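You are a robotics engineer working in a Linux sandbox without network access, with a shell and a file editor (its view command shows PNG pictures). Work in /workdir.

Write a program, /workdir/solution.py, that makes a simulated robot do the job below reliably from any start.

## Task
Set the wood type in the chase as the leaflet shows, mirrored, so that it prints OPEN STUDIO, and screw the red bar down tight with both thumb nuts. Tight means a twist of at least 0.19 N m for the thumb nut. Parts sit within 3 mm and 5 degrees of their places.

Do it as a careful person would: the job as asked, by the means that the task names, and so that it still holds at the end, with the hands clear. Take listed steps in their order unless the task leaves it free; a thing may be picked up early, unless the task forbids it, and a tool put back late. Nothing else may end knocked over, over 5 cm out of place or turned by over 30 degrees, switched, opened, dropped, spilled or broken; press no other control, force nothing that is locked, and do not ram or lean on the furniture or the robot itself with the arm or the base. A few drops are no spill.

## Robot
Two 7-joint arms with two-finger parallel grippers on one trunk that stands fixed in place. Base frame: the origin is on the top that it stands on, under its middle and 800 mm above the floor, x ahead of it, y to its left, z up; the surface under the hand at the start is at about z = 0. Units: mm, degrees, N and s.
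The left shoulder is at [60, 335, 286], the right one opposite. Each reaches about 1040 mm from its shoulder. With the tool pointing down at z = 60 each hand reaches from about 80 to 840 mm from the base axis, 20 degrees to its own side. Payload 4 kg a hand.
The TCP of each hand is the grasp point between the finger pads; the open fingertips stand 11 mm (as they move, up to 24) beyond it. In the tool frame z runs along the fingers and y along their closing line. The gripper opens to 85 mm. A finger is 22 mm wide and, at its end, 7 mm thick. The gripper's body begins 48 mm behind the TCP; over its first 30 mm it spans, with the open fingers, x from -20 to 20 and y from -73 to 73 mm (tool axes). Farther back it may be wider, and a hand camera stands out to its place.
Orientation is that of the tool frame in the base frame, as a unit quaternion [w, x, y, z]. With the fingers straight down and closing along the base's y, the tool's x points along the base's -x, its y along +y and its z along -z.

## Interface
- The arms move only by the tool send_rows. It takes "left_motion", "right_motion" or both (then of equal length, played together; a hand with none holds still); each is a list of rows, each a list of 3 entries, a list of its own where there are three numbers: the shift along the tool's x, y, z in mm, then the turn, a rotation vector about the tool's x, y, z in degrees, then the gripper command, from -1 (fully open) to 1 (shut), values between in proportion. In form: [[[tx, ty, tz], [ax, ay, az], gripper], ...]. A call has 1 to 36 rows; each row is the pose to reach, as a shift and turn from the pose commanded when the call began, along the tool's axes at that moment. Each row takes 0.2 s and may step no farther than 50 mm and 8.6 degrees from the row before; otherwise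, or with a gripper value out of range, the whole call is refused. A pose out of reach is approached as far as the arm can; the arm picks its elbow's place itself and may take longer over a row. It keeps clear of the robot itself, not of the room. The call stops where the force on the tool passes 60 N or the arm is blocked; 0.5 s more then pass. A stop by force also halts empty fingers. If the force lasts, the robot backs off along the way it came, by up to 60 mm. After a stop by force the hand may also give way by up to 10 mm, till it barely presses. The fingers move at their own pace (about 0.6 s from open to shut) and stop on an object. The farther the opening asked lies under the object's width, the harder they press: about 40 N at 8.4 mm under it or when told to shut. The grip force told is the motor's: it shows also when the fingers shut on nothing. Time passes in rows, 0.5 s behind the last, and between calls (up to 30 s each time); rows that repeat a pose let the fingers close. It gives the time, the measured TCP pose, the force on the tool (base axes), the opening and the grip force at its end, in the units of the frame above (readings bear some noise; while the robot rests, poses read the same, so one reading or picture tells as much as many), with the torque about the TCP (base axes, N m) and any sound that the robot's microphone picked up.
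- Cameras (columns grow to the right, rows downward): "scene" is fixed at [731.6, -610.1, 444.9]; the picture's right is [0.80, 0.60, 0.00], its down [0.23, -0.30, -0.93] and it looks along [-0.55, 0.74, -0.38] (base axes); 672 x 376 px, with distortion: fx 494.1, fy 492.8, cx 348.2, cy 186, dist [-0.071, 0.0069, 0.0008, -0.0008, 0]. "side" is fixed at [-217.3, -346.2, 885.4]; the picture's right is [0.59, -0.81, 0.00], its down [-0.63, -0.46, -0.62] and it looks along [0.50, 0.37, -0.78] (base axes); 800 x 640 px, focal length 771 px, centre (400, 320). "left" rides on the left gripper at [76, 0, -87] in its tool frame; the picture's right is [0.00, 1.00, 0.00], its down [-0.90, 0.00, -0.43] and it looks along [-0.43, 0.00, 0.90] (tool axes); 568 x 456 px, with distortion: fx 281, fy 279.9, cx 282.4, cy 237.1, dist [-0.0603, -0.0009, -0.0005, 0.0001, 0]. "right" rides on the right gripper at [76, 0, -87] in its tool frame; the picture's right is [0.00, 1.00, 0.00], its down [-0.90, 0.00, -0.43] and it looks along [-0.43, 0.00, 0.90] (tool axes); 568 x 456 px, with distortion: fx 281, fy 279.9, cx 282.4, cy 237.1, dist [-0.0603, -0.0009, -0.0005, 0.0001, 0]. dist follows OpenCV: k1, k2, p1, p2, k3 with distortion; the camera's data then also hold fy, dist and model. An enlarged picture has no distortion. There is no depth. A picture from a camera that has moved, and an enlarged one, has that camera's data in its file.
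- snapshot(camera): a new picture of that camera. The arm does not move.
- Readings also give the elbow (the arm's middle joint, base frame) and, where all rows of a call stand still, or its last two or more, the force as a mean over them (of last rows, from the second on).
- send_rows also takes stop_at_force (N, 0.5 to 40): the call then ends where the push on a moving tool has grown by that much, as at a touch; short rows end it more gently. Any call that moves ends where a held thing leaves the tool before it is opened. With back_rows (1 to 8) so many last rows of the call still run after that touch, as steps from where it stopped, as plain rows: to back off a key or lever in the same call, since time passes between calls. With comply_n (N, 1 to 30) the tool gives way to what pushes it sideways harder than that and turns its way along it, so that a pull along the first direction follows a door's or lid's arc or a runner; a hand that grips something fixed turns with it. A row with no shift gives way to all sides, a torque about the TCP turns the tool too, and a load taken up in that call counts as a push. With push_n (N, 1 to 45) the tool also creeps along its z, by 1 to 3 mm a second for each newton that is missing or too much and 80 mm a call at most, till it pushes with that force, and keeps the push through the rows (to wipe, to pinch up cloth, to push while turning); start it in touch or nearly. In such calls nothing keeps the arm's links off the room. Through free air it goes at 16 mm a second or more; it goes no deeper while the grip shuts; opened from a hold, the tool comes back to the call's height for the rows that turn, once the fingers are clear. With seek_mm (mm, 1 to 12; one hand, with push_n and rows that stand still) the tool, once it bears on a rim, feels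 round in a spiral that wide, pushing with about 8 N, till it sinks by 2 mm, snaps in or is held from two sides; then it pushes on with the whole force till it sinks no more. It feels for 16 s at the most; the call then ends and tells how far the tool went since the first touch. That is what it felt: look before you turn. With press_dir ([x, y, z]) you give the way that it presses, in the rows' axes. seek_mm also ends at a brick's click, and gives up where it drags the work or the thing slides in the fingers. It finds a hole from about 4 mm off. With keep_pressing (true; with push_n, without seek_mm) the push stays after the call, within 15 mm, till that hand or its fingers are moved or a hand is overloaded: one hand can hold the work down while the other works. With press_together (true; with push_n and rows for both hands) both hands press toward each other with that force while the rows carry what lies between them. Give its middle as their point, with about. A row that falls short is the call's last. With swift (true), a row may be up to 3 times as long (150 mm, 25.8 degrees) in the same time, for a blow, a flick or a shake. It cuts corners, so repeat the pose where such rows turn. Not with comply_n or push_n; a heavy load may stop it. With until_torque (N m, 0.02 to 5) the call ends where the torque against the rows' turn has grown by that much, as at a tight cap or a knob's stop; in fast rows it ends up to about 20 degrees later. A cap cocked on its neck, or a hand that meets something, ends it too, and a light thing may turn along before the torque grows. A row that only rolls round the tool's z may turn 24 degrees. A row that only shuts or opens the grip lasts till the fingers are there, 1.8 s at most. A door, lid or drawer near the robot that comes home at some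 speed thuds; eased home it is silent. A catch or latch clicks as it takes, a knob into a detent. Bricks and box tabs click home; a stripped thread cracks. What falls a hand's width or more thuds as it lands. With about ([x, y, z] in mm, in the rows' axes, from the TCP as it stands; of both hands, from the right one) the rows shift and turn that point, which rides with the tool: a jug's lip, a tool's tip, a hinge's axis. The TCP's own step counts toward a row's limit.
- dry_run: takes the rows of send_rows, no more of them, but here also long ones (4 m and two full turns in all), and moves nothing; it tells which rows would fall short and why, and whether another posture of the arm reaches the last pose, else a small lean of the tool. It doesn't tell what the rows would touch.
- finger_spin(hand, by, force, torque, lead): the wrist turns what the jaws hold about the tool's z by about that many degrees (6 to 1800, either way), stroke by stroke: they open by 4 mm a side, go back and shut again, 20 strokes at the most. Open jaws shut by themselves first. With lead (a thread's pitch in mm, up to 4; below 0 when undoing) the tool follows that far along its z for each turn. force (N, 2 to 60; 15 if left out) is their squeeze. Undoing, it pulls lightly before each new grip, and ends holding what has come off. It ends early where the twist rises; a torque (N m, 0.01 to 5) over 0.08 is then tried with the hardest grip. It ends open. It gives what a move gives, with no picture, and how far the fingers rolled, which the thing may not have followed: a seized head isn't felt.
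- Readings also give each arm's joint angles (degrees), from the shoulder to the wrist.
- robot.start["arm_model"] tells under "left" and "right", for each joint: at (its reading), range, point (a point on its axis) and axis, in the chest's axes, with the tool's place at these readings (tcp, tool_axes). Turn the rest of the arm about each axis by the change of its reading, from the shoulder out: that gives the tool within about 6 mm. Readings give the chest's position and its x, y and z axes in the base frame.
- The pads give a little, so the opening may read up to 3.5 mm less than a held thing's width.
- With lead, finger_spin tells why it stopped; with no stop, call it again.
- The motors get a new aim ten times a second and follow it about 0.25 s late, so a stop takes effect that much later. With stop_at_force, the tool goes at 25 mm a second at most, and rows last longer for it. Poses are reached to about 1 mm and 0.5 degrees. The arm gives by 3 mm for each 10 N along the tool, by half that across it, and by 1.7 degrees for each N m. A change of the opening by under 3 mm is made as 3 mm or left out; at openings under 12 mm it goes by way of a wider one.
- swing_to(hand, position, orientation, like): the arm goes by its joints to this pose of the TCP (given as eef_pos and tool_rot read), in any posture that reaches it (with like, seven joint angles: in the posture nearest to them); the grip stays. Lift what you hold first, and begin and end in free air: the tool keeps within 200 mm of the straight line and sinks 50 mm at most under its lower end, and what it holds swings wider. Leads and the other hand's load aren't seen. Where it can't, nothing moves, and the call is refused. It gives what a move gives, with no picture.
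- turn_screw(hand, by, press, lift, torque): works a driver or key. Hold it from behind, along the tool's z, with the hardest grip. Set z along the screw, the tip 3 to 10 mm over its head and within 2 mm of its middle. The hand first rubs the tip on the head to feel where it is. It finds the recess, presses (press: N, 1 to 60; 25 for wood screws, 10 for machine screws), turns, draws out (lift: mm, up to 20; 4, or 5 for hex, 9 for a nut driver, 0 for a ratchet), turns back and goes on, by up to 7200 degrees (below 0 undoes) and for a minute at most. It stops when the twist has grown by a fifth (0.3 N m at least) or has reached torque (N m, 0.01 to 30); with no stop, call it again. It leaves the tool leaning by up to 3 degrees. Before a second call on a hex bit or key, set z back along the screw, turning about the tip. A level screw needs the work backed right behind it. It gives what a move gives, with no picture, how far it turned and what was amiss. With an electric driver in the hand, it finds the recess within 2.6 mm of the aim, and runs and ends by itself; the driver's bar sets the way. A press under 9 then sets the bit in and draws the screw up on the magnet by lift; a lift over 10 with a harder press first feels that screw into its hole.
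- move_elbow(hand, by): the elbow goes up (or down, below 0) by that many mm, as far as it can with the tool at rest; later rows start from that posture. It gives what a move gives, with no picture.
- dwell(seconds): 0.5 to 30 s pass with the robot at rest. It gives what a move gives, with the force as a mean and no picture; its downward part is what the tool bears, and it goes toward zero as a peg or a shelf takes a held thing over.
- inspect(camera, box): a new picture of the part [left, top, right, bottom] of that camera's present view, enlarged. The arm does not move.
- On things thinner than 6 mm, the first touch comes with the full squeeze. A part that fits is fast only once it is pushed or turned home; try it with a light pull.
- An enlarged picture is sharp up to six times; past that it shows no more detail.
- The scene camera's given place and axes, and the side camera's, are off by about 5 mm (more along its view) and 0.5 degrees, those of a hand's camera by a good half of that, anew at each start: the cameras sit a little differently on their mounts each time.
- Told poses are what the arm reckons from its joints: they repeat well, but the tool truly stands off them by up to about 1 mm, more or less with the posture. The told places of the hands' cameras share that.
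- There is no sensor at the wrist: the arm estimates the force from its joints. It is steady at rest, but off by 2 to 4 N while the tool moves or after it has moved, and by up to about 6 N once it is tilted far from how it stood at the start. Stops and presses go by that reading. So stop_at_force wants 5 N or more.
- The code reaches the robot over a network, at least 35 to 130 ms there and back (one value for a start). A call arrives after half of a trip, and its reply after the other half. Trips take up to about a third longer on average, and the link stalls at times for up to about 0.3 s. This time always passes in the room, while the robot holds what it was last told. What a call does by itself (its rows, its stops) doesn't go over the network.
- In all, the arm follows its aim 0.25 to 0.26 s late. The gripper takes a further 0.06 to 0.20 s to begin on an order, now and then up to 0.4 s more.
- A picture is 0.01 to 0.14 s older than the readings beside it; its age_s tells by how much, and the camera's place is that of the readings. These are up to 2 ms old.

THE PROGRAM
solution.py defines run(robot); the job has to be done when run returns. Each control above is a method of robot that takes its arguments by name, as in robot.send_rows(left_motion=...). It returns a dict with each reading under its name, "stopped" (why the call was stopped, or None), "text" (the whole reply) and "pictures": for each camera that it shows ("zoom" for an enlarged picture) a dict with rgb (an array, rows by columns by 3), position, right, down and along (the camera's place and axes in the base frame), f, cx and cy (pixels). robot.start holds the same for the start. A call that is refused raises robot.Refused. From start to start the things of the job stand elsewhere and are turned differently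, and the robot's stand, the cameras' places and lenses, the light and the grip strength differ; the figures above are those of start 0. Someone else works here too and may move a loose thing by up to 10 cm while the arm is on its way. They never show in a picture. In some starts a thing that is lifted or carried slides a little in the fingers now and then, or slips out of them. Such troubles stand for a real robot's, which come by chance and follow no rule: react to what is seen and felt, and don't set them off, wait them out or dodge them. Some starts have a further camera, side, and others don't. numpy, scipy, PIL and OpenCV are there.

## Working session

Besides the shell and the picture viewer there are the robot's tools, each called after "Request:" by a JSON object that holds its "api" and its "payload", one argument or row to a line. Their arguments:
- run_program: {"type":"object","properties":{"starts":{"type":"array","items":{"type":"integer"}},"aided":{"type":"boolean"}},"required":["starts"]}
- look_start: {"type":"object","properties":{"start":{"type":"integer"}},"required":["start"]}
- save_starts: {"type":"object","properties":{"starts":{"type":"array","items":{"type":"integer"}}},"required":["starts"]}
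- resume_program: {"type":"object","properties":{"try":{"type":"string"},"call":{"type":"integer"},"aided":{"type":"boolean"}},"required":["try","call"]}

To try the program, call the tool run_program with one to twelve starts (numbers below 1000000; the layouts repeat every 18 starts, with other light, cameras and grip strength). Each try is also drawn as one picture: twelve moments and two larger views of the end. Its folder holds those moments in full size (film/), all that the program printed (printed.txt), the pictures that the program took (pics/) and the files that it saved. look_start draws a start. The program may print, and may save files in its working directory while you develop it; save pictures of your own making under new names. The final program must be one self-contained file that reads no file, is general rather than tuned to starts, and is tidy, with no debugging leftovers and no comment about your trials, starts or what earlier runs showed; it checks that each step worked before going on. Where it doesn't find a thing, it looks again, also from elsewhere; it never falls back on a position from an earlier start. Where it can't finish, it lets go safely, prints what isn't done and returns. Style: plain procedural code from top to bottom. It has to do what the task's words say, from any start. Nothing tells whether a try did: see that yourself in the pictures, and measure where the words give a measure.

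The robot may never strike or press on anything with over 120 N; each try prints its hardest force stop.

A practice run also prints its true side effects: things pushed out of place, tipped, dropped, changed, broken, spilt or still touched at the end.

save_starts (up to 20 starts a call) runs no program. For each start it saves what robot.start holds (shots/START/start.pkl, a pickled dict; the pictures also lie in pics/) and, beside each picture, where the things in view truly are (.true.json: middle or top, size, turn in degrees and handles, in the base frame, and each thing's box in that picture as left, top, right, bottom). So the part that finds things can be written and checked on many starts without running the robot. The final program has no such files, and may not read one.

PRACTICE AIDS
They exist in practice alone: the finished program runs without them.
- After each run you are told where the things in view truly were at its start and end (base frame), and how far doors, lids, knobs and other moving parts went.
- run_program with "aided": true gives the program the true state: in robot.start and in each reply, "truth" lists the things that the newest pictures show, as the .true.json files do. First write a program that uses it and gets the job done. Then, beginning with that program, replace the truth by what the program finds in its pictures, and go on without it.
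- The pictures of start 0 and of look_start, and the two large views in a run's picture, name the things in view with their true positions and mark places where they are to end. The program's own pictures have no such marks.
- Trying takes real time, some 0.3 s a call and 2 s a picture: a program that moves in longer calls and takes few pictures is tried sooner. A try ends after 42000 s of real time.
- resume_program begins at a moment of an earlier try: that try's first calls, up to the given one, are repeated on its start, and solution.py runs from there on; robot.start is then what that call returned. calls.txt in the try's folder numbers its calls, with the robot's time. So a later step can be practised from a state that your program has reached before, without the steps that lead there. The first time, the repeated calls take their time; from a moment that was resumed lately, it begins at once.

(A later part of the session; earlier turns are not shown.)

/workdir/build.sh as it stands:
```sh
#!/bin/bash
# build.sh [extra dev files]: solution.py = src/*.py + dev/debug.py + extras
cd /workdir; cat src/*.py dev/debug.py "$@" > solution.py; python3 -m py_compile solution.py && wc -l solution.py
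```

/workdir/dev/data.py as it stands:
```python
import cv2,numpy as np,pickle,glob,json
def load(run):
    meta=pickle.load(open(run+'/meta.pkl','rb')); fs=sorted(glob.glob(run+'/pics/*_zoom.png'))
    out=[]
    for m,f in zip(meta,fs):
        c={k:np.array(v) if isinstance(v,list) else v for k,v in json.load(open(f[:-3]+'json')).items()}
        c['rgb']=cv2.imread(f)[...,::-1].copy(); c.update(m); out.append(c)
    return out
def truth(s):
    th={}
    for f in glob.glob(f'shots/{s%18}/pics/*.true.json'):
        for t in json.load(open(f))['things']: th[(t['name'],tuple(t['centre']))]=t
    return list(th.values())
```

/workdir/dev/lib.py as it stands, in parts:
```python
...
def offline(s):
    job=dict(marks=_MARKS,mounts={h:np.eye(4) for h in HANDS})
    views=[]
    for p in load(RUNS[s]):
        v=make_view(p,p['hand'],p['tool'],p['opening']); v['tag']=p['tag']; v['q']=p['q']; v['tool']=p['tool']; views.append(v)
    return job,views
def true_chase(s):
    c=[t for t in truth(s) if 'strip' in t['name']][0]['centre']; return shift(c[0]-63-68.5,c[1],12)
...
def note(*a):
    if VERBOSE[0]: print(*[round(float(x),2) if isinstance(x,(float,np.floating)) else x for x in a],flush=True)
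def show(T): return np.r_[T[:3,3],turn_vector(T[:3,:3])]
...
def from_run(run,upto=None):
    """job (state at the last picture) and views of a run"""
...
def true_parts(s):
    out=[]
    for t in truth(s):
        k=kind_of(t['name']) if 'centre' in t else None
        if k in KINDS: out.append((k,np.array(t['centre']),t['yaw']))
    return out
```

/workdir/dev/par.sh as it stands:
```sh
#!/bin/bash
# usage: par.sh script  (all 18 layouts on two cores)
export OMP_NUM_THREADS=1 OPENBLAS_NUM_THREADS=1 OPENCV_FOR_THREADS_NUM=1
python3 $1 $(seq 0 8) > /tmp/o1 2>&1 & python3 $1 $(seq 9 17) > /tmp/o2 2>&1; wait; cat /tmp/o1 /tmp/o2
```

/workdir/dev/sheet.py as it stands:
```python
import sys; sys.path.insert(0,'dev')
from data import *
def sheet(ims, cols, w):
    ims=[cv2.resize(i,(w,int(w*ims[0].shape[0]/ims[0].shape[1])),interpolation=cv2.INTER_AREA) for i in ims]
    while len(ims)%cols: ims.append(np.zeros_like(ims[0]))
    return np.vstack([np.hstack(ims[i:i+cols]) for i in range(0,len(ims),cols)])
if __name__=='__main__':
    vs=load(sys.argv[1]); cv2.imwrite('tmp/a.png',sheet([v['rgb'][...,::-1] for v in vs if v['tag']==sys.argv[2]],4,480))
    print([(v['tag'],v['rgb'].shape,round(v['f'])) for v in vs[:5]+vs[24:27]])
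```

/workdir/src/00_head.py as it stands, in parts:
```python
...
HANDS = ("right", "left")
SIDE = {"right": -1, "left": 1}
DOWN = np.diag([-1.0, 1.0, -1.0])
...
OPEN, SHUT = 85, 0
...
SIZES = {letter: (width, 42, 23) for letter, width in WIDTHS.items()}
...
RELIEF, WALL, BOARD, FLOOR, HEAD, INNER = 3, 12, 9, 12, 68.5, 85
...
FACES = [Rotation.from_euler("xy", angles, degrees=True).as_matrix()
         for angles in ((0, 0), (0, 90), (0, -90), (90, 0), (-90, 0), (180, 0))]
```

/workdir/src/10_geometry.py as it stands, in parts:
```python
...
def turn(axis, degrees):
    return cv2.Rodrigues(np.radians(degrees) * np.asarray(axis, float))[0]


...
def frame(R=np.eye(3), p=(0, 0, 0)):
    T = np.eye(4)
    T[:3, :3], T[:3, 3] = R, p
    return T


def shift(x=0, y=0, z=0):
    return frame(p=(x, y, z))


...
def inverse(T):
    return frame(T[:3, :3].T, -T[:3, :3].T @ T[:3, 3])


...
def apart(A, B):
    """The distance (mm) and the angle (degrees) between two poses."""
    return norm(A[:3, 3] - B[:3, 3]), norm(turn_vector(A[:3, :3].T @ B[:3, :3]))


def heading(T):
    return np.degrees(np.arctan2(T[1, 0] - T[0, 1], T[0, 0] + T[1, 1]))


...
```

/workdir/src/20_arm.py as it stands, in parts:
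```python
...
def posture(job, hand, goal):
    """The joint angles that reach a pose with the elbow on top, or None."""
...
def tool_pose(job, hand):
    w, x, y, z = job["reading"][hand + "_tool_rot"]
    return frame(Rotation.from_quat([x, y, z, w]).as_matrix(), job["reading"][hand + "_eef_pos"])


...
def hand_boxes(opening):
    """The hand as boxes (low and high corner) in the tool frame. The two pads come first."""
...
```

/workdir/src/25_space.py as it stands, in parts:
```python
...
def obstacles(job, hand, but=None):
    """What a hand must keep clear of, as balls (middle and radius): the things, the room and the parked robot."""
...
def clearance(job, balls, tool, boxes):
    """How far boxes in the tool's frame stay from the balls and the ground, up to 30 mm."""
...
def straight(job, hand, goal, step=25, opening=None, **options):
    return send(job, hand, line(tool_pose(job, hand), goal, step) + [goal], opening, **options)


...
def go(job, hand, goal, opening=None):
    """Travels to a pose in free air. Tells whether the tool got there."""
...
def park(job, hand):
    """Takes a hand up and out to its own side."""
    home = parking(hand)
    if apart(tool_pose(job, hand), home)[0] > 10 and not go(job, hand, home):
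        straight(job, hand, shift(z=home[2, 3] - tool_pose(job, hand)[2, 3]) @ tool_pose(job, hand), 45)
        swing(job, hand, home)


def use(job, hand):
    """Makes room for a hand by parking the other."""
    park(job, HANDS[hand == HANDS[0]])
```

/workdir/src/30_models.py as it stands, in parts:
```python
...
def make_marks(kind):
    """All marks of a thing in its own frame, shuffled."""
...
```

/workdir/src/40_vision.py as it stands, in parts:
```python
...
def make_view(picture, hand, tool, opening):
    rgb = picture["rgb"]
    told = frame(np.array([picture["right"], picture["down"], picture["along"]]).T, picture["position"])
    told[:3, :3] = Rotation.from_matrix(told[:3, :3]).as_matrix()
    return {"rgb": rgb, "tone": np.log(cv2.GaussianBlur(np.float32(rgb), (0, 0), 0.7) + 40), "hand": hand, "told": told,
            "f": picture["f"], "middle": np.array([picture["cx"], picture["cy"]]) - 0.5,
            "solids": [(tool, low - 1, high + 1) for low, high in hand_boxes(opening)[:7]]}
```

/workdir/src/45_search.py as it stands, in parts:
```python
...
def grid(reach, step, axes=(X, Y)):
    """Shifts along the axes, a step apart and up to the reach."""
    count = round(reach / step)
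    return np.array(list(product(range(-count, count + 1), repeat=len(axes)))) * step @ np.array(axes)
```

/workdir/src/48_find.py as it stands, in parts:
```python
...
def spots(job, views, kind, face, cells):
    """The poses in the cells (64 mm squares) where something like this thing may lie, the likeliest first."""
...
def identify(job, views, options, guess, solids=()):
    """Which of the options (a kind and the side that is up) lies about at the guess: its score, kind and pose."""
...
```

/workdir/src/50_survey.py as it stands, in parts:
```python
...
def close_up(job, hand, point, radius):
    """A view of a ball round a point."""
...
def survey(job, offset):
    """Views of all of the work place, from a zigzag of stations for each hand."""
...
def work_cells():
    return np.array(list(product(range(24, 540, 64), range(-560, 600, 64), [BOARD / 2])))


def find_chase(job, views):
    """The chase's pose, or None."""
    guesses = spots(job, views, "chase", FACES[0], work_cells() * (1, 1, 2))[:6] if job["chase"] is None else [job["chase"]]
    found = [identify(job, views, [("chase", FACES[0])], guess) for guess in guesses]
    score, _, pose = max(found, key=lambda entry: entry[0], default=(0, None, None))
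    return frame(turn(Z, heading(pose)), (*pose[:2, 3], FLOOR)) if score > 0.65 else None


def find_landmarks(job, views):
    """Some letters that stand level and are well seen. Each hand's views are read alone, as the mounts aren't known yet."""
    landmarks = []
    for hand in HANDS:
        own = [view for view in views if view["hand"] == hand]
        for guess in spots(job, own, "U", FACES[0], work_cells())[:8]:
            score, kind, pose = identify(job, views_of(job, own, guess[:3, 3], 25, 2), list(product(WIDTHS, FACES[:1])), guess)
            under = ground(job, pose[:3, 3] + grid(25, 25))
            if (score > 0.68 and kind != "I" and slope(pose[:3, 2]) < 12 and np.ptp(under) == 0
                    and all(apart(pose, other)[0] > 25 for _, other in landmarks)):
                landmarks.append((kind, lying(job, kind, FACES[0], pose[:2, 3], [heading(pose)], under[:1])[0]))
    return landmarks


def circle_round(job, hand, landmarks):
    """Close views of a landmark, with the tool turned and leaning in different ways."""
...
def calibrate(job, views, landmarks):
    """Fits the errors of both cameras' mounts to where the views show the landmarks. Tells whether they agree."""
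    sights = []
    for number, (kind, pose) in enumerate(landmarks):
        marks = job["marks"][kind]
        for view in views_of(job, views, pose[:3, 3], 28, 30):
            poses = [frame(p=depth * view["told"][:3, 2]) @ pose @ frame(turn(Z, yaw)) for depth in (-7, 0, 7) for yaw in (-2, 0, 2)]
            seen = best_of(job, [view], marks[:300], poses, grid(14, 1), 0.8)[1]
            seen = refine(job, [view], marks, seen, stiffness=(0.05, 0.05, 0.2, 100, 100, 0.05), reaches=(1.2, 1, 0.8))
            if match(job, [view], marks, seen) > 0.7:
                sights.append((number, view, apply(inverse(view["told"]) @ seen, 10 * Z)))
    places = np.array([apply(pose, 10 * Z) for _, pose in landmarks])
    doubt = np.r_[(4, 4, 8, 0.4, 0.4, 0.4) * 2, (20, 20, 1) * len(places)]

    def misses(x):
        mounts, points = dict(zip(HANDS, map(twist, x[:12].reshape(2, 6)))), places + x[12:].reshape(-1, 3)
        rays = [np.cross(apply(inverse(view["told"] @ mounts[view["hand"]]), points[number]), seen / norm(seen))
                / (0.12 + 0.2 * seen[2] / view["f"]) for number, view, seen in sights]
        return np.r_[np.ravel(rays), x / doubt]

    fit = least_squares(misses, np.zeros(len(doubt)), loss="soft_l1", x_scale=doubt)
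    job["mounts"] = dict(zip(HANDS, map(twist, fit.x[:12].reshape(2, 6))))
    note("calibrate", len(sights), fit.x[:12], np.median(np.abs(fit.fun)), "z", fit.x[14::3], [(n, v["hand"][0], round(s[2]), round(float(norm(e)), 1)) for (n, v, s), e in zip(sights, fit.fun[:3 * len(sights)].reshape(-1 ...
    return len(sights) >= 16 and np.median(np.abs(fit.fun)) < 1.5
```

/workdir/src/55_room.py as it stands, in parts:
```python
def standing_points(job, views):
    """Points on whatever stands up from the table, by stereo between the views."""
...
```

```bash
cd /workdir && cat >> src/60_parts.py <<'E'


def look_down(job, point, radius):
    """Two close views of a ball round a point, from stands 100 mm apart. There are none if neither hand gets there."""
    hands = sorted(HANDS, key=lambda hand: -SIDE[hand] * (point[1] - 0.15 * sum(tool_pose(job, arm)[1, 3] for arm in HANDS)))
    balls = {hand: obstacles(job, hand) for hand in hands}
    for lean, hand, yaw in product(sorted(grid(40, 20), key=norm), hands, (0, 45, -45, 90, -90, 135, -135, 180)):
        now = tool_pose(job, hand)
        over = frame(turn(lean, 1) @ turn(Z, heading(now @ frame(DOWN)) + yaw) @ DOWN, point)
        stands = sorted((over @ shift(-55, y, -95) for y in (-50, 50)), key=lambda T: apart(T, now)[0])
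        if all(posture(job, hand, T) is not None and clearance(job, balls[hand], T, hand_boxes(OPEN)) > 20 for T in stands):
            use(job, hand)
            views = [close_up(job, hand, point, radius) for T in stands if go(job, hand, T, OPEN)]
            if len(views) == 2:
                return views
    return []
E
cat > dev/t_cal.py <<'E'
def run(robot):
    job = {"robot": robot, "reading": robot.start, "marks": {kind: make_marks(kind) for kind in SIZES}, "chase": None, "parts": [], "held": None,
           "room": np.zeros((0, 3)), "mounts": {hand: np.eye(4) for hand in HANDS}, "opening": {hand: OPEN for hand in HANDS}}
    job["lenses"] = {h: inverse(tool_pose(job, h)) @ make_view(robot.start["pictures"][h], h, np.eye(4), 85)["told"] for h in HANDS}
    for h in HANDS: straight(job, h, shift(z=350 - tool_pose(job, h)[2, 3]) @ tool_pose(job, h), 45)
    for h in sorted(HANDS, key=lambda h: -SIDE[h] * tool_pose(job, h)[1, 3]): park(job, h)
    views = survey(job, (0, 0))
    job["chase"] = find_chase(job, [v for v in views if v["hand"] == "right"])
    job["room"] = standing_points(job, views[::4])
    L = find_landmarks(job, views)
    for h in HANDS: views += circle_round(job, h, L)
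    ok = calibrate(job, views, L)
    job["chase"] = find_chase(job, views); note(ok, len(L), "chase", show(job["chase"]))
    _pickle.dump(job["room"], open("room.pkl", "wb"))
    for k, c in sorted(TRUTH[tuple(np.round(robot.start["left_eef_pos"][:2], -1))] if 0 else min(TRUTH, key=lambda t: LAYOUT(t, job, L)), key=lambda e: e[1][1]):
        n = len(_META); v = look_down(job, np.array(c, float), 110 if k in ("bar", "strip") else 70)
        if len(_META) - n != 2: note("look", k, c, len(_META) - n)
def LAYOUT(t, job, L): return sum(min(norm(p[:3, 3] - c) for _, c in t) for _, p in L)
E
python3 - <<'E' > dev/truths.py
exec(open('/workdir/dev/lib.py').read())
print('TRUTH =',[[(k,[float(x) for x in c]) for k,c,y in true_parts(s)] for s in range(18)])
E
sed -i 's/TRUTH\[tuple(np.round(robot.start\["left_eef_pos"\]\[:2\], -1))\] if 0 else //' dev/t_cal.py
python3 - <<'E'
s=open('/workdir/src/50_survey.py').read()
i=s.index('    note("calibrate"'); j=s.index('\n',i)
s=s[:i]+'    note("calibrate", len(sights), fit.x[:12], np.median(np.abs(fit.fun)))'+s[j:]
open('/workdir/src/50_survey.py','w').write(s)
exec(open('/workdir/dev/truths.py').read()); print([len(t) for t in TRUTH])
E
./build.sh dev/truths.py dev/t_cal.py
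```

```text
[16, 16, 16, 16, 16, 16, 16, 16, 16, 16, 16, 16, 16, 16, 16, 16, 16, 16]
994 solution.py
```

Request:
{"api": "run_program", "payload": {
  "starts": [18,22,29]
}}

```text
start 18: the program ran to its end; ended at 271 s after 173 calls; force stops 0; side effects: none; picture: runs/015_start18/film.png
truly, at the start (base frame, mm): blank spacer middle [344.0, -52.0, 17.0], turned 133.0 degrees; letter o block middle [140.0, 306.0, 17.0], turned -4.0 degrees; letter p block middle [284.0, -61.0, 21.0], turned 101.0 degrees; letter e block middle [224.0, 261.0, 21.0], turned -63.0 degrees; letter n block middle [378.0, -145.0, 21.0], turned -74.0 degrees; blank spacer middle [173.0, -252.0, 8.0], turned 175.0 degrees; letter s block middle [74.0, -160.0, 12.0], turned 57.0 degrees; letter t block middle [281.0, 310.0, 21.0], turned -90.0 degrees; letter u block middle [400.0, -75.0, 21.0], turned -164.0 degrees; letter d block middle [170.0, -129.0, 21.0], turned -12.0 degrees; letter i block middle [441.0, 298.0, 7.0], turned -142.0 degrees; letter o block middle [217.0, 396.0, 21.0], turned -99.0 degrees; spacing strip middle [385.0, 100.0, 17.0], turned -90.0 degrees; red foot bar middle [367.0, 312.0, 14.0], turned -90.0 degrees; thumb nut middle [291.0, 255.0, 16.0], turned -103.0 degrees; thumb nut middle [319.0, -189.0, 16.0], turned -69.0 degrees
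truly, at the end (base frame, mm): blank spacer middle [344.0, -52.0, 17.0], turned 133.0 degrees; letter o block middle [140.0, 306.0, 17.0], turned -4.0 degrees; letter p block middle [284.0, -61.0, 21.0], turned 101.0 degrees; letter e block middle [224.0, 261.0, 21.0], turned -63.0 degrees; letter n block middle [378.0, -145.0, 21.0], turned -74.0 degrees; blank spacer middle [173.0, -252.0, 8.0], turned 175.0 degrees; letter s block middle [74.0, -160.0, 12.0], turned 57.0 degrees; letter t block middle [281.0, 310.0, 21.0], turned -90.0 degrees; letter u block middle [400.0, -75.0, 21.0], turned -164.0 degrees; letter d block middle [170.0, -129.0, 21.0], turned -12.0 degrees; letter i block middle [441.0, 298.0, 7.0], turned -142.0 degrees; letter o block middle [217.0, 396.0, 21.0], turned -99.0 degrees; spacing strip middle [385.0, 100.0, 17.0], turned -90.0 degrees; red foot bar middle [367.0, 312.0, 14.0], turned -90.0 degrees; thumb nut middle [291.0, 255.0, 16.0], turned -103.0 degrees; thumb nut middle [319.0, -189.0, 16.0], turned -69.0 degrees
[122 #58] calibrate 26 [ 0.16 -0.14 -1.03 -0.16 -0.19 -0.16  1.22 -1.13 -6.45 -0.24 -0.12  0.07] 0.24
[122 #58] True 4 chase [253.81  99.45  12.     0.     0.     0.01]

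start 22: the program crashed; ended at 47 s after 67 calls; force stops 0; side effects: none; picture: runs/015_start22/film.png
truly, at the start (base frame, mm): blank spacer middle [350.0, -251.0, 17.0], turned -89.0 degrees; letter o block middle [209.0, 150.0, 21.0], turned 44.0 degrees; letter p block middle [411.0, -212.0, 21.0], turned -153.0 degrees; letter e block middle [305.0, 224.0, 21.0], turned -94.0 degrees; letter n block middle [475.0, -288.0, 18.0], turned 4.0 degrees; blank spacer middle [194.0, -344.0, 14.0], turned 131.0 degrees; letter s block middle [298.0, -427.0, 12.0], turned -153.0 degrees; letter t block middle [490.0, 213.0, 14.0], turned -9.0 degrees; letter u block middle [407.0, -321.0, 21.0], turned -112.0 degrees; letter d block middle [201.0, -210.0, 20.0], turned -69.0 degrees; letter i block middle [321.0, 179.0, 21.0], turned 89.0 degrees; letter o block middle [215.0, 239.0, 21.0], turned 11.0 degrees; spacing strip middle [435.0, -50.0, 17.0], turned -90.0 degrees; red foot bar middle [417.0, 162.0, 14.0], turned -90.0 degrees; thumb nut middle [320.0, 336.0, 7.0], turned -145.0 degrees; thumb nut middle [333.0, -312.0, 16.0], turned 138.0 degrees
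truly, at the end (base frame, mm): blank spacer middle [350.0, -251.0, 17.0], turned -89.0 degrees; letter o block middle [209.0, 150.0, 21.0], turned 44.0 degrees; letter p block middle [411.0, -212.0, 21.0], turned -153.0 degrees; letter e block middle [305.0, 224.0, 21.0], turned -94.0 degrees; letter n block middle [475.0, -288.0, 18.0], turned 4.0 degrees; blank spacer middle [194.0, -344.0, 14.0], turned 131.0 degrees; letter s block middle [298.0, -427.0, 12.0], turned -153.0 degrees; letter t block middle [490.0, 213.0, 14.0], turned -9.0 degrees; letter u block middle [407.0, -321.0, 21.0], turned -112.0 degrees; letter d block middle [201.0, -210.0, 20.0], turned -69.0 degrees; letter i block middle [321.0, 179.0, 21.0], turned 89.0 degrees; letter o block middle [215.0, 239.0, 21.0], turned 11.0 degrees; spacing strip middle [435.0, -50.0, 17.0], turned -90.0 degrees; red foot bar middle [417.0, 162.0, 14.0], turned -90.0 degrees; thumb nut middle [320.0, 336.0, 7.0], turned -145.0 degrees; thumb nut middle [333.0, -312.0, 16.0], turned 138.0 degrees
Traceback (most recent call last):
  File "solution.py", line 985, in run
    job["room"] = standing_points(job, views[::4])
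                  ~~~~~~~~~~~~~~~^^^^^^^^^^^^^^^^^
  File "solution.py", line 855, in standing_points
    off_board = box_distance(apply(inverse(job["chase"]), points)[:, :2], *BOARD_BOX[:, :2]) > np.where(points[:, 2] > 45, 25, 5)
                                   ~~~~~~~^^^^^^^^^^^^^^
  File "solution.py", line 71, in inverse
    return frame(T[:3, :3].T, -T[:3, :3].T @ T[:3, 3])
                 ~^^^^^^^^
TypeError: 'NoneType' object is not subscriptable

start 29: the program ran to its end; ended at 245 s after 168 calls; force stops 0; side effects: none; picture: runs/015_start29/film.png
truly, at the start (base frame, mm): blank spacer middle [402.0, -98.0, 17.0], turned 24.0 degrees; letter o block middle [197.0, 260.0, 21.0], turned -90.0 degrees; letter p block middle [281.0, -96.0, 21.0], turned -90.0 degrees; letter e block middle [158.0, 210.0, 21.0], turned 86.0 degrees; letter n block middle [302.0, -160.0, 21.0], turned 137.0 degrees; blank spacer middle [222.0, -339.0, 8.0], turned 110.0 degrees; letter s block middle [243.0, -278.0, 17.0], turned 51.0 degrees; letter t block middle [281.0, 260.0, 21.0], turned -90.0 degrees; letter u block middle [406.0, -235.0, 21.0], turned 1.0 degrees; letter d block middle [51.0, -82.0, 12.0], turned -174.0 degrees; letter i block middle [292.0, 199.0, 21.0], turned -15.0 degrees; letter o block middle [195.0, 351.0, 21.0], turned 157.0 degrees; spacing strip middle [385.0, 50.0, 17.0], turned -90.0 degrees; red foot bar middle [381.0, 342.0, 14.0], turned -69.0 degrees; thumb nut middle [281.0, 324.0, 16.0], turned -90.0 degrees; thumb nut middle [335.0, -254.0, 16.0], turned 24.0 degrees
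truly, at the end (base frame, mm): blank spacer middle [402.0, -98.0, 17.0], turned 24.0 degrees; letter o block middle [197.0, 260.0, 21.0], turned -90.0 degrees; letter p block middle [281.0, -96.0, 21.0], turned -90.0 degrees; letter e block middle [158.0, 210.0, 21.0], turned 86.0 degrees; letter n block middle [302.0, -160.0, 21.0], turned 137.0 degrees; blank spacer middle [222.0, -339.0, 8.0], turned 110.0 degrees; letter s block middle [243.0, -278.0, 17.0], turned 51.0 degrees; letter t block middle [281.0, 260.0, 21.0], turned -90.0 degrees; letter u block middle [406.0, -235.0, 21.0], turned 1.0 degrees; letter d block middle [51.0, -82.0, 12.0], turned -174.0 degrees; letter i block middle [292.0, 199.0, 21.0], turned -15.0 degrees; letter o block middle [195.0, 351.0, 21.0], turned 157.0 degrees; spacing strip middle [385.0, 50.0, 17.0], turned -90.0 degrees; red foot bar middle [381.0, 342.0, 14.0], turned -69.0 degrees; thumb nut middle [281.0, 324.0, 16.0], turned -90.0 degrees; thumb nut middle [335.0, -254.0, 16.0], turned 24.0 degrees
[121 #58] calibrate 35 [-2.01 -0.75  0.54 -0.24  0.09  0.    2.02  2.33 -5.79  0.39  0.4   0.06] 0.3
[121 #58] True 6 chase [253.96  50.15  12.     0.     0.     0.  ]
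```

```bash
cd /workdir && cat > /tmp/t4.py <<'E'
exec(open('/workdir/dev/lib.py').read())
for r in sys.argv[1:]:
    if r.isdigit(): s=int(r); job,views=offline(s); views=[v for v in views if v['tag'] in('wide','tile')]; job['chase']=None
    else: job,views,s=from_run(r); job['mounts']={h:np.eye(4) for h in HANDS}
    t=true_chase(s); out=[]
    for h in HANDS:
        own=[v for v in views[:48] if v['hand']==h]
        g=spots(job,own,'chase',FACES[0],work_cells()*(1,1,2))[:4]
        f=[identify(job,own,[('chase',FACES[0])],x) for x in g]
        out.append([(round(float(a),2),round(apart(p,t)[0]),round(apart(x,t)[0])) for (a,_,p),x in zip(f,g)])
    print(s,*out)
E
python3 /tmp/t4.py runs/015_start22; ./dev/par.sh /tmp/t4.py
```

```text
22 [(0.54, 12, 8), (0.43, 25, 50), (0.31, 169, 164), (0.53, 184, 186)] [(0.82, 3, 6), (0.42, 180, 178), (0.48, 186, 183), (0.51, 165, 169)]
0 [(0.86, 2, 5), (0.48, 33, 37), (0.5, 85, 76), (0.35, 80, 106)] [(0.88, 4, 12), (0.66, 20, 18), (0.52, 172, 176), (0.49, 176, 180)]
1 [(0.88, 5, 11), (0.48, 35, 37), (0.41, 170, 171), (0.44, 181, 189)] [(0.83, 6, 7), (0.54, 26, 29), (0.42, 176, 172), (0.41, 163, 162)]
2 [(0.82, 7, 2), (0.57, 34, 34), (0.82, 6, 6), (0.56, 34, 25)] [(0.84, 3, 2), (0.77, 7, 12), (0.49, 28, 30), (0.53, 43, 49)]
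3 [(0.81, 5, 11), (0.56, 35, 35), (0.5, 43, 67), (0.48, 183, 180)] [(0.83, 5, 12), (0.57, 21, 44), (0.43, 179, 180), (0.43, 191, 196)]
4 [(0.59, 10, 10), (0.3, 185, 183), (0.39, 167, 169), (0.34, 168, 169)] [(0.83, 2, 6), (0.51, 45, 49), (0.41, 182, 178), (0.52, 181, 182)]
5 [(0.79, 7, 8), (0.79, 7, 8), (0.52, 35, 36), (0.54, 37, 47)] [(0.7, 5, 8), (0.85, 9, 18), (0.59, 45, 48), (0.53, 38, 54)]
6 [(0.85, 3, 14), (0.56, 44, 49), (0.5, 32, 33), (0.44, 179, 195)] [(0.77, 8, 9), (0.88, 4, 9), (0.86, 4, 2), (0.53, 31, 34)]
7 [(0.84, 4, 14), (0.43, 29, 37), (0.54, 16, 43), (0.39, 173, 177)] [(0.88, 10, 10), (0.45, 33, 42), (0.46, 181, 182), (0.39, 184, 203)]
8 [(0.83, 4, 2), (0.85, 4, 6), (0.5, 22, 49), (0.5, 166, 169)] [(0.88, 4, 2), (0.88, 4, 10), (0.54, 16, 41), (0.52, 43, 49)]
9 [(0.85, 6, 8), (0.47, 28, 36), (0.49, 32, 40), (0.37, 198, 201)] [(0.83, 6, 12), (0.55, 27, 49), (0.47, 30, 36), (0.4, 189, 208)]
10 [(0.84, 8, 2), (0.83, 7, 8), (0.55, 32, 34), (0.49, 169, 174)] [(0.88, 7, 10), (0.87, 7, 13), (0.55, 28, 37), (0.58, 48, 49)]
11 [(0.81, 6, 3), (0.63, 27, 26), (0.79, 4, 8), (0.43, 42, 51)] [(0.88, 6, 3), (0.88, 6, 3), (0.5, 33, 36), (0.56, 29, 51)]
12 [(0.87, 5, 9), (0.84, 5, 4), (0.4, 173, 171), (0.45, 170, 169)] [(0.81, 5, 4), (0.57, 47, 49), (0.43, 183, 180), (0.43, 183, 180)]
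13 [(0.82, 9, 4), (0.51, 35, 35), (0.48, 193, 181), (0.34, 181, 180)] [(0.88, 4, 4), (0.55, 48, 49), (0.45, 194, 197), (0.49, 171, 170)]
14 [(0.8, 8, 9), (0.8, 8, 9), (0.59, 20, 17), (0.5, 38, 42)] [(0.72, 13, 2), (0.74, 11, 12), (0.49, 44, 49), (0.46, 53, 68)]
15 [(0.88, 6, 3), (0.58, 40, 41), (0.48, 184, 174), (0.37, 90, 89)] [(0.87, 3, 6), (0.6, 46, 43), (0.36, 185, 166), (0.35, 168, 158)]
16 [(0.83, 8, 8), (0.77, 12, 10), (0.46, 43, 35), (0.49, 42, 38)] [(0.86, 5, 6), (0.83, 4, 17), (0.54, 32, 31), (0.61, 11, 34)]
17 [(0.86, 1, 5), (0.86, 1, 13), (0.85, 1, 13), (0.45, 168, 171)] [(0.9, 3, 5), (0.57, 22, 43), (0.41, 186, 188), (0.46, 178, 196)]
```

```bash
cd /workdir && python3 - <<'E'
s=open('src/50_survey.py').read()
i=s.index('def find_chase('); j=s.index('def find_landmarks(')
s=s[:i]+'''def find_chase(job, groups):
    """The chase's pose, from the group of views that shows it best; or None."""
    found = []
    for views in groups:
        guesses = spots(job, views, "chase", FACES[0], work_cells() * (1, 1, 2))[:4] if job["chase"] is None else [job["chase"]]
        found += [identify(job, views, [("chase", FACES[0])], guess) for guess in guesses]
    score, _, pose = max(found, key=lambda entry: entry[0], default=(0, None, None))
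    return frame(turn(Z, heading(pose)), (*pose[:2, 3], FLOOR)) if score > 0.65 else None


'''+s[j:]
open('src/50_survey.py','w').write(s)
s=open('dev/t_cal.py').read()
s=s.replace('[v for v in views if v["hand"] == "right"])','[[v for v in views if v["hand"] == h] for h in HANDS])').replace('find_chase(job, views);','find_chase(job, [views]);')
open('dev/t_cal.py','w').write(s)
E
./build.sh dev/truths.py dev/t_cal.py
```

```text
996 solution.py
```

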